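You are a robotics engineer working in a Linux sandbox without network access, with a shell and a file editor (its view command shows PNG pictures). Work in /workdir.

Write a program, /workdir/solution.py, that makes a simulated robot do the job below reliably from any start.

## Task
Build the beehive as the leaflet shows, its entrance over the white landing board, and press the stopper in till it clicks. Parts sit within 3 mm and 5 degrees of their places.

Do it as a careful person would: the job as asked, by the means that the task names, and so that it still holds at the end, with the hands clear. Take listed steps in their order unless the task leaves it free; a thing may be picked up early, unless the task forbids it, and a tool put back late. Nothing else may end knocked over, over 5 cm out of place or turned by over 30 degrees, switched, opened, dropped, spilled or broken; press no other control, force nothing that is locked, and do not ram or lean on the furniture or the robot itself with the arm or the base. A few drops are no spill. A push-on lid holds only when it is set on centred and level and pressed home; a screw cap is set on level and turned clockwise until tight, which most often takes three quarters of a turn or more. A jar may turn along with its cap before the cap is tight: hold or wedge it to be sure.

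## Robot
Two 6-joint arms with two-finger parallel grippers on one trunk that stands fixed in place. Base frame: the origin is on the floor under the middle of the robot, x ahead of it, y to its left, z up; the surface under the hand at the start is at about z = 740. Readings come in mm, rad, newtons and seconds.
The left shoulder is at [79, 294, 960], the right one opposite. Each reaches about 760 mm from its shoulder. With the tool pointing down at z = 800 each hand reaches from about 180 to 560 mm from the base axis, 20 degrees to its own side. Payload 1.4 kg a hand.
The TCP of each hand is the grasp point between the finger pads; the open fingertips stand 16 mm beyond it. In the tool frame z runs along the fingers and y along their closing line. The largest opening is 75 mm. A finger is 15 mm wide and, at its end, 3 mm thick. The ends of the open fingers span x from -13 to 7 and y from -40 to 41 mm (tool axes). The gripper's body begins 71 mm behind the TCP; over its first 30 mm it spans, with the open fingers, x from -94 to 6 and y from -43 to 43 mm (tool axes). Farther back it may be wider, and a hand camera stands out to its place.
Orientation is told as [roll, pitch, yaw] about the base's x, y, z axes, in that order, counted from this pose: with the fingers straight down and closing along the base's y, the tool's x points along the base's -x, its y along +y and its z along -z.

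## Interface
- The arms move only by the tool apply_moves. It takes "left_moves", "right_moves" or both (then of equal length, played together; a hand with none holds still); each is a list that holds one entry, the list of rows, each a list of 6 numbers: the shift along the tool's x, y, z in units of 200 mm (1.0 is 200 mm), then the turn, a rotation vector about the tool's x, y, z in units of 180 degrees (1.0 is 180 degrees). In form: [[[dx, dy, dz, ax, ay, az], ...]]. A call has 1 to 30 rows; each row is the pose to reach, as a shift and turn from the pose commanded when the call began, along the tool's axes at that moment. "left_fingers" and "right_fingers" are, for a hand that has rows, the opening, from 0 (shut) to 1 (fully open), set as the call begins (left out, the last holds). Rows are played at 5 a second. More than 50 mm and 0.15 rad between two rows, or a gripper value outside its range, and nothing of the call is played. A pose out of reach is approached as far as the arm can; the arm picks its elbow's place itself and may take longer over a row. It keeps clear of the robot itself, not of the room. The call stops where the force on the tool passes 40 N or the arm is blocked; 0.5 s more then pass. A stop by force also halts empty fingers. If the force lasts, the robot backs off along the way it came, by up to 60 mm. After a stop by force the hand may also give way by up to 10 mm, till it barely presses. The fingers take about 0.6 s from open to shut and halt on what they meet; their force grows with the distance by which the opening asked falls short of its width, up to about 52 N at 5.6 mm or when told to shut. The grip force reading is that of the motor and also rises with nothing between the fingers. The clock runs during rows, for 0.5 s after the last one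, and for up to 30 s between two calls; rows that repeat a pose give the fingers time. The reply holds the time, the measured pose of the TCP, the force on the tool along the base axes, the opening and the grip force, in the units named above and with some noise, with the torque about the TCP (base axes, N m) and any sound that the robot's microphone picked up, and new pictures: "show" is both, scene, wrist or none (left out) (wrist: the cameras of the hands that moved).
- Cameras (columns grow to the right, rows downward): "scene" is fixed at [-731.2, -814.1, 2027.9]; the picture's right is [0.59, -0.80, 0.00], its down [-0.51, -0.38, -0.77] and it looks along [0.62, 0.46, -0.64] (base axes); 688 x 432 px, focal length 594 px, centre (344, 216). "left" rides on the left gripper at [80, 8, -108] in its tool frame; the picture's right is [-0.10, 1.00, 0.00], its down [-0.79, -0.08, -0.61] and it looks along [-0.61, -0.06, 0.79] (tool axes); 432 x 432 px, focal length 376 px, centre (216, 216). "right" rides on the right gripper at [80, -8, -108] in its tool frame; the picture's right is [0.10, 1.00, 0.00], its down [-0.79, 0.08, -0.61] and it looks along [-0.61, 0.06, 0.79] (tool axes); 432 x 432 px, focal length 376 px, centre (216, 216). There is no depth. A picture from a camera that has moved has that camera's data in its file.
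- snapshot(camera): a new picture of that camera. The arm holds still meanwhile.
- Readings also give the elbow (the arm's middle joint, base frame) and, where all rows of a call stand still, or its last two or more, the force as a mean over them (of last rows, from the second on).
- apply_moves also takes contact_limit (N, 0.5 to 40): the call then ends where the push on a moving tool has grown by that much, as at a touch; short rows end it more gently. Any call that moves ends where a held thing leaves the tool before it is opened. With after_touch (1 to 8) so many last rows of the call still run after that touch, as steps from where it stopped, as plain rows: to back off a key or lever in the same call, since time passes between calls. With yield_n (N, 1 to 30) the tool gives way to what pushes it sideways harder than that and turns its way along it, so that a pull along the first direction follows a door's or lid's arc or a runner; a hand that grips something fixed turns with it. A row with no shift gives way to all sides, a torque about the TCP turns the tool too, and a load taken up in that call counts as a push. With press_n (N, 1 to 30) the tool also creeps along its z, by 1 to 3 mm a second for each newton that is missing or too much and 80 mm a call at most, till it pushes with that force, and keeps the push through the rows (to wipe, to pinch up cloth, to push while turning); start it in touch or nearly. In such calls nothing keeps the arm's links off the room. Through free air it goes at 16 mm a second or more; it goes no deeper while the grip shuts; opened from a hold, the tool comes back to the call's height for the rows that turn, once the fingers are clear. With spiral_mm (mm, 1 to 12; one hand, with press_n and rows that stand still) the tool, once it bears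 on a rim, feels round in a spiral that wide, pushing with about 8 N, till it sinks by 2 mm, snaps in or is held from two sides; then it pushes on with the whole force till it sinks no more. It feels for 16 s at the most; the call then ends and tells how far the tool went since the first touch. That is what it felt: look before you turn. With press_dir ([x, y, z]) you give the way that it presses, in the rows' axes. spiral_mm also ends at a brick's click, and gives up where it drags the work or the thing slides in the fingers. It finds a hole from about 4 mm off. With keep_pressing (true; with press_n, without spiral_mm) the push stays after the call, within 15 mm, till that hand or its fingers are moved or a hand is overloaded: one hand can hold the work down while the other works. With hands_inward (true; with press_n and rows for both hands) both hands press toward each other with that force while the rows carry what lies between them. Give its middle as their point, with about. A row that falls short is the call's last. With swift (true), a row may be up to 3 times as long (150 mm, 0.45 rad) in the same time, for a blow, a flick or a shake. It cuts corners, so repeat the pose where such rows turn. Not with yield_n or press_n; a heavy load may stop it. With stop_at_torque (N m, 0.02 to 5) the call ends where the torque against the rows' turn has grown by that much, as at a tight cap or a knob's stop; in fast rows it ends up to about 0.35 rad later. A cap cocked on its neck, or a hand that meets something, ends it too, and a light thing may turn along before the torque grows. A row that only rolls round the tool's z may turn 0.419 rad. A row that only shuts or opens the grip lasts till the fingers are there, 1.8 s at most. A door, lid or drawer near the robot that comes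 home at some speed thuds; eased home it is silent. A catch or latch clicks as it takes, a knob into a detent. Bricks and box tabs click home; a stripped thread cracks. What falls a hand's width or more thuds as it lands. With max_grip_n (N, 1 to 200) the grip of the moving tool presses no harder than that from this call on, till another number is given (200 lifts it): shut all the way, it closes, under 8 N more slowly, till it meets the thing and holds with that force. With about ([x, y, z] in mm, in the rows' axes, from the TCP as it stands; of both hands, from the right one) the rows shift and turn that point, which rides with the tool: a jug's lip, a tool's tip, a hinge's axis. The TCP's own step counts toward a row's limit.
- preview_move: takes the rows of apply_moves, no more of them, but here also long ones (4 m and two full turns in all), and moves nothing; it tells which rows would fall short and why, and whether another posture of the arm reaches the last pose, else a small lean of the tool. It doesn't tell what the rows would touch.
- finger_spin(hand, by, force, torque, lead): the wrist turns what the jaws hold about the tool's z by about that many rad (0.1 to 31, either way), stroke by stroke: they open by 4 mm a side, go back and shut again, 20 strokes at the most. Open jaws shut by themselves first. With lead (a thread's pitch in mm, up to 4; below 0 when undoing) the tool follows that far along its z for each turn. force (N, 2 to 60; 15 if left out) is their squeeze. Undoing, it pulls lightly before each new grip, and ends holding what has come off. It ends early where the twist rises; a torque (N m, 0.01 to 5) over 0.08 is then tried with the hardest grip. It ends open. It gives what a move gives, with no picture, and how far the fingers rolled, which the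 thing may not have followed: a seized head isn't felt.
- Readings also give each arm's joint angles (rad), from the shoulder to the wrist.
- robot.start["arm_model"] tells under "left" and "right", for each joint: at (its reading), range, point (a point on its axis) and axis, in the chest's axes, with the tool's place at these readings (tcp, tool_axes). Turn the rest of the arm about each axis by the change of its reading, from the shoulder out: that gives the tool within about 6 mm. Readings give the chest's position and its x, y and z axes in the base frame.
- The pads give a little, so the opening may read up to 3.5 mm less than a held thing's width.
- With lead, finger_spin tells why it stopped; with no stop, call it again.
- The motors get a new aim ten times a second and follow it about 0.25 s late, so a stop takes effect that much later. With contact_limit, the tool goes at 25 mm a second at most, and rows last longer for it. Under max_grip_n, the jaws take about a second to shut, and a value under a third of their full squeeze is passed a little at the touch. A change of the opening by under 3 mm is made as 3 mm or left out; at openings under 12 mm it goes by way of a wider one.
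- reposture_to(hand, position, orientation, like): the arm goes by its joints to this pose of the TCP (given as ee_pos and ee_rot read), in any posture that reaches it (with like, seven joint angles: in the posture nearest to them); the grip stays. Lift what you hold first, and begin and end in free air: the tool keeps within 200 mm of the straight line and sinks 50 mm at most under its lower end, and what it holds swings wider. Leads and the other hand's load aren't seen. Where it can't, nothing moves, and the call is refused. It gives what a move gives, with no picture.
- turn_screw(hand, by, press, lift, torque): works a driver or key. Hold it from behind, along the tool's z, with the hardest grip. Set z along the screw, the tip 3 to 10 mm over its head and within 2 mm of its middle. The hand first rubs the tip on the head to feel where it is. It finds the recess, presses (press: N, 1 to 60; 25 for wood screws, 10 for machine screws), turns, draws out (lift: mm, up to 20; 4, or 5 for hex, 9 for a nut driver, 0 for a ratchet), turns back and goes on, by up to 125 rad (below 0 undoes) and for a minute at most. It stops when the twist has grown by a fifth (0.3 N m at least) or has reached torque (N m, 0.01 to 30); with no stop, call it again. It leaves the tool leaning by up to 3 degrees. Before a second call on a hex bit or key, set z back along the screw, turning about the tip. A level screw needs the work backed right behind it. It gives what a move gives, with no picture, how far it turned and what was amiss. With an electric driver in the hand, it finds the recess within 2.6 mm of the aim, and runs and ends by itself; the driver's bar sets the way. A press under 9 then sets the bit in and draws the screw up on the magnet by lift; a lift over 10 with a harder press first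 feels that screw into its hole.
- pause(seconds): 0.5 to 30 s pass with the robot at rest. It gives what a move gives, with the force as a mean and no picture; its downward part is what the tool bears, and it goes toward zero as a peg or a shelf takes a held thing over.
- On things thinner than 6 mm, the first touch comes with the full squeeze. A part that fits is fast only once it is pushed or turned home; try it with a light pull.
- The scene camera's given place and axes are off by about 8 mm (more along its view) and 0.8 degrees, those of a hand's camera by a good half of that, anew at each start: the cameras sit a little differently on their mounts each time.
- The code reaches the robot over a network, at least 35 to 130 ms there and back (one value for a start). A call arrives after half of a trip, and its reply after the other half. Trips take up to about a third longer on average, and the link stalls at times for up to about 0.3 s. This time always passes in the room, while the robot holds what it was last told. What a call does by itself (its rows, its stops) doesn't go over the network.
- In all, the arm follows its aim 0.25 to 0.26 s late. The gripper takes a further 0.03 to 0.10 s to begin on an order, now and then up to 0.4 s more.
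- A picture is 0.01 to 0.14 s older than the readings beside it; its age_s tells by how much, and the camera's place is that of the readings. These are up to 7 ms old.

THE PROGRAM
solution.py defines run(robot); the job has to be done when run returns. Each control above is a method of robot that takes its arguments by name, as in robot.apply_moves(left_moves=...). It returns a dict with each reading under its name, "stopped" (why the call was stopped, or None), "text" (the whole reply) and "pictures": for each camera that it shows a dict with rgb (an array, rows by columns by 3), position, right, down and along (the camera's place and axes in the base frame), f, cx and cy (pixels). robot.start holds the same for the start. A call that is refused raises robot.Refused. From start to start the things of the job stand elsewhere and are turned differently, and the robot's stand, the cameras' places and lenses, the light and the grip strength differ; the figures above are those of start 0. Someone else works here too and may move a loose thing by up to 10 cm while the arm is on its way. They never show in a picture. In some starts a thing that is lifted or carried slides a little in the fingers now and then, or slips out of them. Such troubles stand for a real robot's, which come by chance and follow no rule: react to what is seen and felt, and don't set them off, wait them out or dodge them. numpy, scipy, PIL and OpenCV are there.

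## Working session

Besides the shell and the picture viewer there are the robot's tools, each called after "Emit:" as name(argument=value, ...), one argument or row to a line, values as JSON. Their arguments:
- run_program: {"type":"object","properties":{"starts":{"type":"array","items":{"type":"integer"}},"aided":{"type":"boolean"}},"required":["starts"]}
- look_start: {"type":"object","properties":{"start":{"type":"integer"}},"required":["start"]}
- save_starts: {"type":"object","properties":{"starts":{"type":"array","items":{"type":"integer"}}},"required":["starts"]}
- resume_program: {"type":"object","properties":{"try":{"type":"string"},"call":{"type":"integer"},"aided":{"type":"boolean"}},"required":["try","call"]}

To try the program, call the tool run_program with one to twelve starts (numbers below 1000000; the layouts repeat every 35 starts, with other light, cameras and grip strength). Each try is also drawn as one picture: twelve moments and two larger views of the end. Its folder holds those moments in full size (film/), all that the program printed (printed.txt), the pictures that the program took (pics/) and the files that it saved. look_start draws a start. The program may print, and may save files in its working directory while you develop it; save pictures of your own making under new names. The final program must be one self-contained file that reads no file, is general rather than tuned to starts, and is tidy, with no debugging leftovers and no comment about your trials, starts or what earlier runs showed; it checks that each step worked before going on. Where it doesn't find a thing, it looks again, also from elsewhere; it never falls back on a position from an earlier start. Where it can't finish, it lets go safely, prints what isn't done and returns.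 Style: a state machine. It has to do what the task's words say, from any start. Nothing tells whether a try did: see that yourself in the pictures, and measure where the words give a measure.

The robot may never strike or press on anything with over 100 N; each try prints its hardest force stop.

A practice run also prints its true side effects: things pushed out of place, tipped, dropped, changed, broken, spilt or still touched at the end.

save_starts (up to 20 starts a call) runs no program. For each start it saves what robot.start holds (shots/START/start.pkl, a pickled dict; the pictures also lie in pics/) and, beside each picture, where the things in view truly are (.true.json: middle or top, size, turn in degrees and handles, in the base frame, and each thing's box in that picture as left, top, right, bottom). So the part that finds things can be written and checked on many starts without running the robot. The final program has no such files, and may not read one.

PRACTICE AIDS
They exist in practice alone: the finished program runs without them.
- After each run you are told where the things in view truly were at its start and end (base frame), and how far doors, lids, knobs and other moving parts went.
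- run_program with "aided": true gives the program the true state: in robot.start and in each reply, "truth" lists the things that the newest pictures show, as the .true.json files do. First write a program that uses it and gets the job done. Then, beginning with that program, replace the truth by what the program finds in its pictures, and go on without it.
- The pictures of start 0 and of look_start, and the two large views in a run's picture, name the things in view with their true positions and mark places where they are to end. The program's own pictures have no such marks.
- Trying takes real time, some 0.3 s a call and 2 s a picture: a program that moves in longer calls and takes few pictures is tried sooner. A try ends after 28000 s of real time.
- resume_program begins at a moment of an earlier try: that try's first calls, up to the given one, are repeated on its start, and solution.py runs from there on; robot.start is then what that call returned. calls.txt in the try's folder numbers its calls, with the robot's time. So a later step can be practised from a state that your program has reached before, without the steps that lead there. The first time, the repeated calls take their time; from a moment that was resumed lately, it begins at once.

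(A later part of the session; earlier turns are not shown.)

```bash
cd /workdir; ls; ls dev dev/src runs; wc -l dev/src/*.py dev/harness.py; cat dev/src/a_geometry.py dev/src/b_models.py
```

```text
dev
pics
runs
shots
solution.py
start0
tools_sum.py
dev:
__pycache__
base.py
e1.py
env.py
g1.pkl
g1.py
g2.py
g3.py
g4.py
g5.py
g6.py
h1.py
h2.py
h3.py
harness.py
k0.py
kin.py
logs.py
mont.py
src
t_cal.py
t_cam.py
t_cam2.py
t_cam3.py
t_cam4.py
t_cam5.py
t_col.py
t_col2.py
t_geo.py
t_m.py
t_paint.py
t_plan.py
t_scene.py
t_tip.py
t_tip2.py
t_y.py
vis0.py
x_fric.py
x_lag.py
x_survey.py

dev/src:
a_geometry.py
b_models.py
c_belief.py
d_arm.py
e_vision.py
f_scene.py
g_planner.py
h_task.py

runs:
002_start1
004_start0
005_start9
006_start9
007_start9
008_start9
009_start0
009_start11
009_start16
009_start2
009_start21
009_start26
009_start4
009_start7
010_start9
011_start1
011_start12
011_start13
011_start18
011_start19
011_start28
011_start33
011_start6
012_start6
013_start9
  178 dev/src/a_geometry.py
  231 dev/src/b_models.py
   96 dev/src/c_belief.py
  151 dev/src/d_arm.py
  213 dev/src/e_vision.py
  284 dev/src/f_scene.py
  170 dev/src/g_planner.py
  315 dev/src/h_task.py
   42 dev/harness.py
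 1680 total
"""Builds the beehive of the leaflet with two arms and their hand cameras.

Every part is found by its colour and measured by fitting its edges. One Kalman filter
holds the parts' poses together with the errors of the arms and of the camera mounts.
A state machine fetches the parts in the leaflet's order, lines each one up by sight,
sets it in and checks it. Lengths are in mm, angles in rad, poses are 4 x 4 matrices.
"""
import enum
import itertools
from dataclasses import dataclass

import cv2
import numpy as np
from scipy.linalg import block_diag
from scipy.spatial.transform import Rotation

# ---------------------------------------------------------------- geometry

X, Y, Z = 0, 1, 2
TABLE = 740.0
WORK_AREA = np.array([[130.0, -600.0], [900.0, 820.0]])
inv = np.linalg.inv
norm = np.linalg.norm
rad = np.radians


def turn(axis, angle):
    """Poses turned about a coordinate axis."""
    i, j = (axis + 1) % 3, (axis + 2) % 3
    pose = np.zeros(np.shape(angle) + (4, 4)) + np.eye(4)
    pose[..., i, i] = pose[..., j, j] = np.cos(angle)
    pose[..., j, i] = np.sin(angle)
    pose[..., i, j] = -np.sin(angle)
    return pose


def shift(vector):
    """Poses shifted by vectors."""
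    pose = np.zeros(np.shape(vector)[:-1] + (4, 4)) + np.eye(4)
    pose[..., :3, 3] = vector
    return pose


def lift(height):
    return shift([0, 0, height])


def as_pose(step):
    """The pose of a shift and a rotation vector."""
    pose = shift(step[:3])
    pose[:3, :3] = Rotation.from_rotvec(step[3:]).as_matrix()
    return pose


def as_step(pose):
    """The shift and rotation vector of poses."""
    return np.concatenate([pose[..., :3, 3], Rotation.from_matrix(pose[..., :3, :3]).as_rotvec()], -1)


def carry(pose, points):
    """Points moved by poses."""
    return points @ np.swapaxes(pose[..., :3, :3], -1, -2) + pose[..., None, :3, 3]


def adjoint(pose):
    """Takes small steps in a pose's own axes to steps in the base frame."""
    axes, place = pose[:3, :3], pose[:3, 3]
    return np.block([[axes, np.cross(place, axes.T).T], [np.zeros((3, 3)), axes]])


def unit(vectors):
    return vectors / (norm(vectors, axis=-1, keepdims=True) + 1e-12)


def heading(pose):
    return np.arctan2(pose[1, 0], pose[0, 0])


def lean(pose):
    return np.arccos(np.clip(pose[2, 2], -1, 1))


def in_work_area(points):
    return np.all((points[..., :2] > WORK_AREA[0]) & (points[..., :2] < WORK_AREA[1]), axis=-1)


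def cuboid(low, high):
    return np.array(list(itertools.product(*zip(low, high))), float)


# ---------------------------------------------------------------- kinematics

DOWN = turn(Y, np.pi)
JOINT_AXES = (Z, Y, Y, Y, X, Z)
LINKS = np.array([[20, 0, 0], [0, 0, 264], [245, 0, 60], [0, 0, -74], [0, 0, 0], [-44, 0, -166.3]])
LINK_MASSES = ((1, 1.5, (0, 0, 132)), (2, 1.0, (125, 0, 55)), (3, 0.45, (0, 0, -55)),
               (4, 0.4, (0, 0, 0)), (5, 0.7, (-5, 0, -80)))
UPPER_ARM, FOREARM = norm(LINKS[1]), norm(LINKS[2])
ELBOW_STRAIGHT = np.arctan2(60, 245) - np.pi / 2
JOINT_LOW = np.array([-2.0, -1.2, -1.12, -3.1, -1.53, -2.05])
JOINT_HIGH = np.array([2.0, 2.05, 1.48, -0.04, 1.53, 2.05])


def tool_pose(place, bearing, tilt):
    """The tool with its fingers tilted from straight down toward a bearing."""
    return shift(place) @ turn(Z, bearing) @ turn(Y, -tilt) @ DOWN


def chain(root, joints):
    """The frames of the six joints and, last, of the tool."""
    pose, frames = root, []
    for j, axis in enumerate(JOINT_AXES):
        frames.append(pose @ turn(axis, joints[..., j]))
        pose = frames[-1] @ shift(LINKS[j])
    return frames + [pose @ DOWN]


def joint_twists(frames):
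    """How each joint moves the tool, as steps in the base frame."""
    axes = np.array([frame[:3, axis] for frame, axis in zip(frames, JOINT_AXES)])
    points = np.array([frame[:3, 3] for frame in frames[:6]])
    return np.c_[np.cross(points, axes), axes].T


def gravity_torques(joints):
    frames = chain(np.eye(4), joints)
    torques = np.zeros(joints.shape)
    for link, mass, centre in LINK_MASSES:
        place = frames[link] @ np.r_[centre, 1]
        for j in range(1, link + 1):
            lever, axis = place - frames[j][..., 3], frames[j][..., JOINT_AXES[j]]
            torques[..., j] += 9.81e-3 * mass * (lever[..., X] * axis[..., Y] - lever[..., Y] * axis[..., X])
    return torques


def to_polar(joints):
    """Joint angles as swing, the wrist's radius and height, pitch, yaw and roll."""
    polar = np.array(joints, float)
    upper, fore = joints[..., 1], joints[..., 1] + joints[..., 2] - ELBOW_STRAIGHT
    polar[..., 1] = UPPER_ARM * np.sin(upper) + FOREARM * np.sin(fore)
    polar[..., 2] = UPPER_ARM * np.cos(upper) + FOREARM * np.cos(fore)
    polar[..., 3] = joints[..., 1:4].sum(-1)
    return polar


def from_polar(polar):
    """The reverse of to_polar; out of reach, the arm comes out straight."""
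    joints = np.array(polar, float)
    span = np.hypot(polar[..., 1], polar[..., 2])
    bend = np.arccos(np.clip((span ** 2 - UPPER_ARM ** 2 - FOREARM ** 2) / (2 * UPPER_ARM * FOREARM), -1, 1))
    joints[..., 1] = (np.arctan2(polar[..., 1], polar[..., 2])
                      - np.arctan2(FOREARM * np.sin(bend), UPPER_ARM + FOREARM * np.cos(bend)))
    joints[..., 2] = bend + ELBOW_STRAIGHT
    joints[..., 3] = polar[..., 3] - joints[..., 1] - joints[..., 2]
    return joints


def solve_joints(root, tool):
    """The joint angles that put the tool at these poses."""
    flange = inv(root) @ tool @ DOWN @ shift(-LINKS[5])
    wrist = flange[..., :3, 3]
    swing = np.arctan2(wrist[..., Y], wrist[..., X])
    rest = turn(Z, -swing) @ flange
    pitch = np.arctan2(rest[..., 0, 2], rest[..., 2, 2])
    return from_polar(np.stack([
        swing,
        np.hypot(wrist[..., X], wrist[..., Y]) - LINKS[0, X] - LINKS[3, Z] * np.sin(pitch),
        wrist[..., Z] - LINKS[3, Z] * np.cos(pitch),
        pitch,
        np.arcsin(np.clip(-rest[..., 1, 2], -1, 1)),
        np.arctan2(rest[..., 1, 0], rest[..., 1, 1])], -1))


def joint_margin(joints):
    """How far the joints are from their nearest limit."""
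    return np.minimum(joints - JOINT_LOW, JOINT_HIGH - joints).min(-1)


# ---------------------------------------------------------------- shapes

AXES = np.eye(3)


class Shape:
    """The solids of a thing and points along its edges, in its own frame."""

    def __init__(self):
        self.boxes, self.rods, self.hulls, self.trim = np.zeros((0, 2, 3)), [], [], []
        self.points, self.tangents, self.edges = np.zeros((0, 3)), np.zeros((0, 3)), np.zeros(0, int)

    def edge(self, points, tangents):
        self.edges = np.r_[self.edges, np.full(len(points), len(self.points))]
        self.tangents = np.vstack([self.tangents, np.broadcast_to(tangents, points.shape)])
        self.points = np.vstack([self.points, points])
        return self

    def wires(self, low, high):
        for a, b in itertools.combinations(cuboid(low, high), 2):
            if np.count_nonzero(b - a) == 1:
                count = int(1.9 * norm(b - a) ** 0.5) - 2
                self.edge(np.linspace(a, b, max(count, 1) + 2)[1:-1], unit(b - a))
        return self

    def ring(self, centre, radius, axis=Z):
        angle = np.linspace(0, 2 * np.pi, 4 * int(3 + radius / 3), endpoint=False)[:, None]
        u, v = AXES[(axis + 1) % 3], AXES[(axis + 2) % 3]
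        points = centre + radius * (np.cos(angle) * u + np.sin(angle) * v)
        for arc in np.split(np.c_[points, np.cos(angle) * v - np.sin(angle) * u], 4):
            self.edge(arc[:, :3], arc[:, 3:])
        return self

    def solid(self, low, high, painted=True):
        self.boxes = np.vstack([self.boxes, [[low, high]]])
        (self.hulls if painted else self.trim).append(cuboid(low, high))
        return self

    def box(self, low, high, painted=True):
        return self.solid(low, high, painted).wires(low, high)

    def rod(self, foot, radius, length, axis=Z, painted=True):
        foot = np.array(foot, float)
        self.rods.append((foot, radius, length, axis))
        rim = Shape().ring(foot, radius, axis).points
        (self.hulls if painted else self.trim).append(np.vstack([rim, rim + length * AXES[axis]]))
        return self

    def bounds(self):
        return np.array([self.points.min(0), self.points.max(0)])

    def radius(self):
        return norm(self.points, axis=1).max()

    def solids(self):
        return self.hulls + self.trim

    def outline(self, eye):
        """Edge points, their directions and edge numbers, with the flanks of round solids."""
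        points, tangents, edges = [self.points], [self.tangents], [self.edges]
        for foot, radius, length, axis in self.rods:
            toward = (eye - foot) * (1 - AXES[axis])
            cosine = min(radius / (norm(toward) + 1e-9), 1)
            along = np.linspace(0, length, int(length / 4) + 4)[1:-1, None] * AXES[axis]
            for side in (-1, 1):
                out = cosine * unit(toward) + side * np.sqrt(1 - cosine ** 2) * np.cross(AXES[axis], unit(toward))
                edges.append(np.full(len(along), sum(map(len, points))))
                points.append(foot + radius * out + along)
                tangents.append(np.tile(AXES[axis], (len(along), 1)))
        return np.vstack(points), np.vstack(tangents), np.concatenate(edges)

    def hides(self, eye, points, inset):
        """Which points the solids, shrunk by an inset, hide from the eye."""
        rays = points - eye + 1e-7
        near, far = ((self.boxes[:, k, None] + sign * inset - eye) / rays for k, sign in ((0, 1), (1, -1)))
        spans = list(zip(np.minimum(near, far).max(2), np.maximum(near, far).min(2)))
        for foot, radius, length, axis in self.rods:
            start, flat = (eye - foot) * (1 - AXES[axis]), rays * (1 - AXES[axis])
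            a, b = (flat ** 2).sum(1), flat @ start
            root = np.sqrt(np.maximum(b * b - a * (start @ start - (radius - inset) ** 2), 0))
            ends = (foot[axis] + np.array([[inset], [length - inset]]) - eye[axis]) / rays[:, axis]
            spans.append((np.maximum((-b - root) / a, ends.min(0)), np.minimum((root - b) / a, ends.max(0))))
        return np.any([(enter < leave) & (enter < 1) & (leave > 0) for enter, leave in spans], axis=0)

    def distance(self, points):
        """From points to the nearest solid; below zero inside one."""
        gaps = [np.maximum(low - points, points - high) for low, high in self.boxes]
        for foot, radius, length, axis in self.rods:
            along = (points - foot)[:, axis]
            gaps.append(np.c_[norm((points - foot) * (1 - AXES[axis]), axis=1) - radius,
                              np.maximum(-along, along - length)])
        return np.min([norm(np.maximum(gap, 0), axis=1) + np.minimum(gap.max(1), 0) for gap in gaps], axis=0)


def pegged(shape, height):
    for corner in (-60, 60):
        shape.rod((corner, corner, height), 4, 8, painted=False)
    return shape


def hive_box(height):
    shape = Shape().wires((-70, -70, 0), (70, 70, height)).wires((-50, -50, 0), (50, 50, height))
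    for near, far in ((-70, -50), (50, 70)):
        shape.solid((near, -70, 0), (far, 70, height)).solid((-70, near, 0), (70, far, height))
    return pegged(shape, height)


def peg_spots(height):
    return [np.array([(c, c, height + 3), (c * 0.7, c, height), (c, c * 0.7, height)]) for c in (-60, 60)]


def hole_spots(y):
    return [np.array([(0, y, 25), (-14, y, 33), (14, y, 33)])]


# ---------------------------------------------------------------- the kit

@dataclass(eq=False)
class Kind:
    """A kind of thing. Its frame has z up from its underside and the hive's front toward -y."""
    name: str
    colour: str
    shape: Shape
    turns: int = 1          # equal positions in one turn about z; 0 if it is round
    spots: tuple = ()       # marks that tell its quarter turns apart: a point and two beside it
    holds: tuple = ()       # where to take it: the fingertips' place, their bearing, a penalty
    width: float = 0.0      # its width there
    depth: float = 0.0      # how far it travels into its seat
    entry: tuple = (0, 0, -1)

    def spins(self):
        return turn(Z, np.linspace(0, 2 * np.pi, self.turns or 24, endpoint=False))


def both_ways(place, bearing, penalty=0.0):
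    return [(place, bearing, penalty), (place, bearing + np.pi, penalty)]


FLOOR = Kind("hive floor", "dark",
             pegged(Shape().box((-84, -84, 0), (84, 84, 28)), 28).box((-30, -114, 15), (30, -84, 25), False),
             spots=peg_spots(28) + [np.array([(0, -102, 25), (-55, -108, 25), (55, -108, 25)])])
NEST = Kind("yellow nest box", "yellow",
            hive_box(50).box((-50, -50, 34), (-43, 50, 41), False).box((43, -50, 34), (50, 50, 41), False)
            .ring((0, -70, 25), 7.5, Y).ring((0, -50, 25), 7.5, Y),
            spots=peg_spots(50) + hole_spots(-70) + hole_spots(-50), width=20, depth=10,
            holds=both_ways((0, 60, 24), 0) + both_ways((0, -60, 24), 0, 0.3))
BROOD = Kind("green brood box", "green", hive_box(50), turns=2, spots=peg_spots(50), width=20, depth=10,
             holds=both_ways((0, 60, 24), 0) + both_ways((60, 0, 24), np.pi / 2))
HONEY = Kind("blue honey box", "blue",
             hive_box(36).box((-50, -38, 0), (50, 38, 5), False)
             .rod((-24, 0, 5), 19, 6, painted=False).rod((24, 0, 5), 19, 6, painted=False)
             .ring((-24, 0, 11), 19).ring((-24, 0, 11), 15).ring((24, 0, 11), 19).ring((24, 0, 11), 15),
             turns=2, spots=peg_spots(36), width=20, depth=10,
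             holds=both_ways((0, 60, 10), 0) + both_ways((60, 0, 15), np.pi / 2, 0.3))
ROOF = Kind("red hive roof", "red",
            Shape().box((-76, -76, 0), (76, 76, 18)).ring((0, 0, 18), 8.3)
            .box((-54.3, -60, 18), (-38, 60, 36)).box((38, -60, 18), (54.3, 60, 36)),
            turns=2, width=16, depth=10, holds=both_ways((46, 0, 20), np.pi / 2))
DIVIDER = Kind("brood divider", "pale",
               Shape().box((-49, -49, 0), (49, 49, 6)).box((-6.6, -32, 6), (6.6, 32, 24))
               .ring((-26, 0, 6), 14).ring((26, 0, 6), 14),
               turns=2, width=13, depth=9, holds=[((0, 0, 8.5), np.pi / 2, 0)])
SPOUT = Kind("entrance spout", "brown",
             Shape().box((-13, -20, 0), (13, 0, 26)).rod((0, 0, 13), 7.2, 18, Y).ring((0, 18, 13), 7, Y),
             width=26, depth=18, entry=(0, 1, 0),
             holds=both_ways((0, -11, 5), np.pi / 2) + [((0, -16, 10), np.pi / 2, 0.4)])
CUP = Kind("feeder cup", "orange",
           Shape().rod((0, 0, 0), 14, 27).ring((0, 0, 0), 14).ring((0, 0, 27), 14).ring((0, 0, 27), 11),
           turns=0, width=28, depth=6, holds=[((0, 0, 9.5), 0, 0)])
STOPPER = Kind("vent stopper", "pale",
               Shape().rod((0, 0, 11), 13, 15).rod((0, 0, 0), 8, 11)
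               .ring((0, 0, 26), 13).ring((0, 0, 11), 13).ring((0, 0, 0), 7.5),
               turns=0, width=26, depth=11, holds=[((0, 0, 13), 0, 0)])
HOLDER = Kind("stopper holder", "dark", Shape().box((-24, -24, 0), (24, 24, 16)).ring((0, 0, 16), 9.2), turns=4)
JAR = Kind("honey jar", "orange",
           Shape().rod((0, 0, 4), 29.5, 86).ring((0, 0, 4), 28).ring((0, 0, 80), 30).ring((0, 0, 90), 30), turns=0)
LEAFLET = Kind("leaflet", "white", Shape().box((-210, 0, 0), (210, 20, 297)))
LEAFLET_LEAN = rad(27)

# The leaflet's order: each part, the part that takes it, and its seat in that part's frame.
ASSEMBLY = ((NEST, FLOOR, (0, 0, 28)), (SPOUT, NEST, (0, -70, 12)), (DIVIDER, NEST, (0, 0, 41)),
            (BROOD, NEST, (0, 0, 50)), (HONEY, BROOD, (0, 0, 50)), (CUP, HONEY, (-24, 0, 5)),
            (CUP, HONEY, (24, 0, 5)), (ROOF, HONEY, (0, 0, 36)), (STOPPER, ROOF, (0, 0, 7)))

# The robot's own base plate and trunk.
TRUNK = Shape().box((-50, -440, 770), (163, 440, 845)).box((-60, -60, 770), (60, 60, 1500))

# Cuts through a finger: height along the tool, front, back, thickness.
FINGER = ((16, -5, 7, 2), (-10, -27, 7, 6.3), (-32, -50, 7, 15.5), (-52, -92, 7, 23), (-61, -94, 7, 23))
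FINGERTIP = np.array([5.0, 2.2, 14.4])


def finger_solids(opening, side):
    cuts = [np.array([(x, side * (opening / 2 + y), z) for x in (front, back) for y in (0, thick)])
            for z, front, back, thick in FINGER]
    return [np.vstack(pair) for pair in zip(cuts, cuts[1:])]


def hand_solids(opening):
    """Convex pieces of the gripper in the tool frame: fingers, then carriers and rail."""
    half = max(opening / 2 + 23, 36)
    return (finger_solids(opening, -1) + finger_solids(opening, 1)
            + [cuboid((-94, -half, -71), (7, half, -61)), cuboid((-94, -43, -101), (7, 43, -71))])




# Balls round the gripper's motor, the camera and its stick: centre in the tool frame, radius.
HAND_BALLS = np.array([(-44, 0, -112, 36), (-44, 0, -145, 36), (82, 0, -112, 27), (45, 0, -128, 17), (10, 0, -130, 20)])


def arm_spheres(frames):
    """Centres and radii of balls that cover an arm from its shoulder to the back of its hand."""
    places = [frame[..., None, :3, 3] for frame in frames]
    balls = [(places[1] + np.linspace(0, 1, 6)[:, None] * (places[2] - places[1]), 48),
             (carry(frames[2], np.linspace((55, 0, 60), LINKS[2], 5)), 42), (places[4], 42)]
    return (np.concatenate([centres for centres, _ in balls] + [carry(frames[6], HAND_BALLS[:, :3])], -2),
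            np.concatenate([np.full(centres.shape[-2], radius) for centres, radius in balls] + [HAND_BALLS[:, 3]]))


def hand_points(opening):
    """Points over the gripper in the tool frame, with the room to keep round each."""
    cuts, points = np.array(FINGER[::-1], float), []
    for z in (16, 10, 3, -4, -12, -21, -32, -46, -61):
        front, back, thick = (np.interp(z, cuts[:, 0], cuts[:, k]) for k in (1, 2, 3))
        points += [(x, side * (opening / 2 + y), z, 1 + max(-z, 0) / 12)
                   for x in np.linspace(front, back, 2 + int((back - front) / 20))
                   for y in (0, thick) for side in (-1, 1)]
    half = max(opening / 2 + 23, 43)
    points += [(x, y, z, 7) for x in np.linspace(-94, 7, 5) for y in np.linspace(-half, half, 5) for z in (-71, -98)]
    return np.array(points)
```

```bash
cd /workdir; cat dev/src/c_belief.py dev/src/d_arm.py
```

```text
# ---------------------------------------------------------------- estimation

WORLD = None


class Belief:
    """A Kalman filter over bodies that hang on one another and on the arms."""

    def __init__(self):
        self.cov = np.zeros((0, 0))
        self.members = []

    def enrol(self, member, spread):
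        first = len(self.cov)
        self.cov = block_diag(self.cov, np.diag(np.square(spread)))
        self.members.append(member)
        return slice(first, len(self.cov))

    def relative(self, frame, body):
        """How errors of the state show in a body's pose as seen from another."""
        twists = np.zeros((6, len(self.cov)))
        for member, sign in ((body, 1), (frame, -1)):
            while member is not None:
                twists[:, member.slot] += sign * member.twists()
                member = member.parent
        return adjoint(inv(body.pose)) @ twists

    def doubt(self, frame, body):
        slope = self.relative(frame, body)
        return slope @ self.cov @ slope.T

    def absorb(self, frame, body, seen, info, pull):
        """Take in a body's pose as seen from a frame, with the normal equations of its fit."""
        total = np.zeros(len(self.cov))
        for _ in range(3):
            slope = self.relative(frame, body)
            gap = as_step(inv(body.pose) @ (seen if frame is WORLD else frame.pose @ seen))
            gain = self.cov @ slope.T @ inv(np.eye(6) + info @ slope @ self.cov @ slope.T)
            step = gain @ (info @ (gap + slope @ total) + pull) - total
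            for member in self.members:
                member.nudge(step[member.slot])
            total += step
        self.cov -= gain @ info @ slope @ self.cov
        self.cov = (self.cov + self.cov.T) / 2

    def rehang(self, body, parent):
        """Let a body ride on another parent, keeping what is known of it."""
        change = np.eye(len(self.cov))
        change[body.slot] = self.relative(parent, body)
        self.cov = change @ self.cov @ change.T
        body.local = body.pose if parent is None else inv(parent.pose) @ body.pose
        body.parent = parent

    def reframe(self, body, offset):
        """Move a body's frame by an exact offset."""
        change = np.eye(len(self.cov))
        change[body.slot, body.slot] = adjoint(inv(offset))
        self.cov = change @ self.cov @ change.T
        body.local = body.local @ offset

    def loosen(self, body, spread, axes=None):
        """Add doubt to a body's pose, along the axes of a pose or those of the base."""
        turned = np.kron(np.eye(2), body.pose[:3, :3].T @ (np.eye(3) if axes is None else axes[:3, :3]))
        self.cov[body.slot, body.slot] += turned @ np.diag(np.square(spread)) @ turned.T

    def restart(self, body, pose, spread, parent=None):
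        """Forget what was known of a body and put it at a pose."""
        self.cov[body.slot] = self.cov[:, body.slot] = 0
        body.parent, body.local = parent, pose if parent is None else inv(parent.pose) @ pose
        self.loosen(body, spread, None if parent is None else parent.pose)

    def fade(self, states, kept, spread):
        """Let some states partly forget their value."""
        self.cov[states] *= kept
        self.cov[:, states] *= kept
        self.cov[states, states] += (1 - kept ** 2) * np.diag(np.square(spread))


class Body:
    """A rigid thing whose pose is estimated relative to a parent."""

    def __init__(self, belief, parent, local, spread):
        self.parent, self.local = parent, local
        self.slot = belief.enrol(self, spread)

    @property
    def pose(self):
        return self.local if self.parent is None else self.parent.pose @ self.local

    def twists(self):
        return adjoint(self.pose)

    def nudge(self, step):
        self.local = self.local @ as_pose(step)


# ---------------------------------------------------------------- arms

FULL_OPENING = 75.0
STAND_SAG, STAND_SPREAD = -0.008, [20, 4, 6, 0.006, 0.006, 0]
OFFSET_SPREAD = [0.008, 0.006, 0.008, 0.05, 0.028, 0.035]
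FLEX, FLEX_SPREAD = [0, 0.0005, 0.0035, 0.018, 0.04, 0], [0, 0.0008, 0.0015, 0.005, 0.03, 0]
PLAY_SPREAD = [0.0015, 0.0012, 0.001, 0.001, 0.001, 0.002]
DRIFT_SPREAD = [0.0012, 0.001, 0.0015, 0.0025, 0.0025, 0.0025]
STIFFNESS = np.array([80, 80, 80, 10, 10, 10]) * 1e3
FRICTION = np.array([0.005, 0.004, 0.011, 0.010, 0.009, 0.008])
FRICTION_PER_LOAD = np.array([0, 0.001, 0, 0, 0, 0])
SWAY = np.array([1, 1, -1, 1, 1, -1])
ROW_SHIFT, ROW_TURN, MOST_ROWS = 44.0, 0.135, 28


def camera_pose(shot):
    pose = shift(shot["position"])
    pose[:3, :3] = Rotation.from_matrix(np.c_[shot["right"], shot["down"], shot["along"]]).as_matrix()
    return pose


class Arm:
    """One arm: where it truly is, and how to move its soft, sticking joints exactly."""

    def __init__(self, robot, side, belief):
        self.robot, self.side, self.belief = robot, side, belief
        self.hand = 1 if side == "left" else -1
        self.root = shift([60, 300 * self.hand, 960])
        self.parent = Body(belief, None, self.root @ turn(Y, STAND_SAG), STAND_SPREAD)
        self.errors = np.outer([0, 1, 0, 0], FLEX)
        self.slot = belief.enrol(self, OFFSET_SPREAD + FLEX_SPREAD + PLAY_SPREAD + DRIFT_SPREAD)
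        self.motors = None
        self.sense = np.zeros(6)
        self.slack = np.zeros(6)
        self.load = None
        self.read(robot.start)
        self.aim = self.motors.copy()
        self.command = chain(self.root, self.aim)[-1]
        mount = inv(self.command) @ camera_pose(robot.start["pictures"][side])
        self.camera = Body(belief, self, mount, [4, 4, 4.5, 0.007, 0.007, 0.007])
        belief.absorb(WORLD, self, self.command, np.diag([1 / 9, 1 / 36, 1 / 9, 0, 0, 0]), np.zeros(6))

    def read(self, reply):
        """Take the joint angles from a reply, sharpened by its reading of the tool's pose."""
        angle, flip = reply[self.side + "_joint angles"], -self.hand
        motors = np.array([flip * angle[0], angle[1], angle[3] - np.pi / 2, angle[4] - np.pi / 2,
                           -flip * (angle[5] - np.pi / 2), -flip * angle[6]])
        tool = shift(reply[self.side + "_ee_pos"])
        tool[:3, :3] = Rotation.from_euler("xyz", reply[self.side + "_ee_rot"]).as_matrix() @ DOWN[:3, :3]
        frames = chain(self.root, motors)
        weight = np.array([0.006] * 3 + [1.0] * 3)
        slope = weight[:, None] * adjoint(inv(frames[-1])) @ joint_twists(frames)
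        motors += np.linalg.solve(slope.T @ slope + np.eye(6), slope.T @ (weight * as_step(inv(frames[-1]) @ tool)))
        self.reply, self.opening = reply, max(reply[self.side + "_grip_width"], 0.0)
        self.arrive(motors)

    def arrive(self, motors):
        if self.motors is not None:
            kept = np.exp(-0.03 - norm(motors - self.motors) / 0.8)
            self.errors[3] *= kept
            self.belief.fade(slice(self.slot.stop - 6, self.slot.stop), kept, DRIFT_SPREAD)
        self.motors = motors
        self.causes = np.array([np.ones(6), gravity_torques(motors), self.sense, np.ones(6)])
        self.nudge(np.zeros(24))

    def nudge(self, step):
        self.errors += step.reshape(4, 6)
        self.joints = self.motors + (self.errors * self.causes).sum(0)
        self.frames = chain(self.parent.pose, self.joints)
        self.pose = self.frames[-1]

    def twists(self):
        return (joint_twists(self.frames)[:, None] * self.causes).reshape(6, 24)

    def to_motors(self, joints):
        """The readings at which the joints truly have these angles."""
        offset, flex, play, drift = self.errors
        return joints - offset - flex * gravity_torques(joints) - play * self.sense - drift

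    def solve(self, tool):
        return solve_joints(self.parent.pose, tool)

    def margin(self, joints):
        return np.minimum(joint_margin(joints), joint_margin(joints - self.errors[0]))

    def friction(self, motors):
        return FRICTION + FRICTION_PER_LOAD * np.abs(gravity_torques(motors))

    def play(self, aims, opening=None, show=False, **options):
        """Send joint aims, one row each. Tells whether they were played to the end."""
        poses = chain(self.root, np.array(aims))[-1]
        if opening is not None:
            options[self.side + "_fingers"] = float(np.clip(opening / FULL_OPENING, 0, 1))
        while len(poses):
            rows = as_step(inv(self.command) @ poses[:MOST_ROWS]) / np.repeat([200, np.pi], 3)
            count = int(np.argmax(np.r_[norm(rows[:, 3:], axis=1) > 0.8, True]))
            self.command, poses = poses[count - 1], poses[count:]
            options[self.side + "_moves"] = [rows[:count].tolist()]
            self.read(self.robot.apply_moves(show="wrist" if show and not len(poses) else "none", **options))
            if self.reply["stopped"] or "out of reach" in self.reply["text"]:
                self.resume()
                return False
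        self.aim = aims[-1]
        return True

    def resume(self):
        """After a call that was cut short, the command lies about where the arm stands."""
        self.aim, self.sense, self.slack = self.motors.copy(), np.zeros(6), np.zeros(6)
        self.command = chain(self.root, self.aim)[-1]

    def follow(self, path, pace=1.0, **options):
        """Move along a close-spaced path of true joint angles, leading each joint by its friction."""
        motors = self.to_motors(np.asarray(path))
        senses = []
        for step in np.diff(motors, axis=0, prepend=[self.motors]):
            self.sense = np.clip(self.sense + step / 0.003, -1, 1)
            senses.append(self.sense)
        aims = np.vstack([self.aim, motors + self.slack + self.friction(motors) * senses])
        poses = chain(self.root, aims)[-1]
        steps = as_step(inv(poses[:-1]) @ poses[1:])
        effort = np.maximum(norm(steps[:, :3], axis=1) / ROW_SHIFT, norm(steps[:, 3:], axis=1) / ROW_TURN)
        clock = np.r_[0, np.cumsum(effort / pace + 1e-6)]
        speed = np.minimum(np.arange(1, int(clock[-1]) + 3) / 2, 1)
        speed = np.minimum(speed, speed[::-1])
        times = np.cumsum(speed) / speed.sum() * clock[-1]
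        travelled = np.abs(motors[-1] - self.motors) > 0.02
        done = self.play(np.array([np.interp(times, clock, aim) for aim in aims.T]).T, **options)
        if done:
            self.slack += 0.6 * travelled * np.clip(motors[-1] - self.motors, -0.03, 0.03)
        return done

    def sway(self, path, strengths, pushes=np.zeros(3), **options):
        """Follow a short path, pushing with given forces, each joint rocked so that none sticks."""
        motors = self.to_motors(np.asarray(path))
        twists = joint_twists(self.frames)
        motors = motors + pushes @ (twists[:3] + np.cross(twists[3:].T, self.pose[:3, 3]).T) / STIFFNESS
        rocking = np.outer(np.asarray(strengths) * (-1) ** np.arange(len(strengths)), SWAY) * self.friction(motors)
        self.sense = np.zeros(6)
        return self.play(motors + self.slack + rocking, **options)

    def settle(self, joints, **options):
        """Come to rest exactly at true joint angles close by."""
        done = self.sway([joints] * 9, [2.0, 2.0, 1.7, 1.5, 1.3, 1.1, 0.9, 0.6, 0], **options)
        if done:
            self.slack += 0.8 * np.clip(self.to_motors(joints) - self.motors, -0.03, 0.03)
        return done

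    def set_fingers(self, opening, **options):
        return self.play([self.aim] * 5, opening=opening, **options)
```

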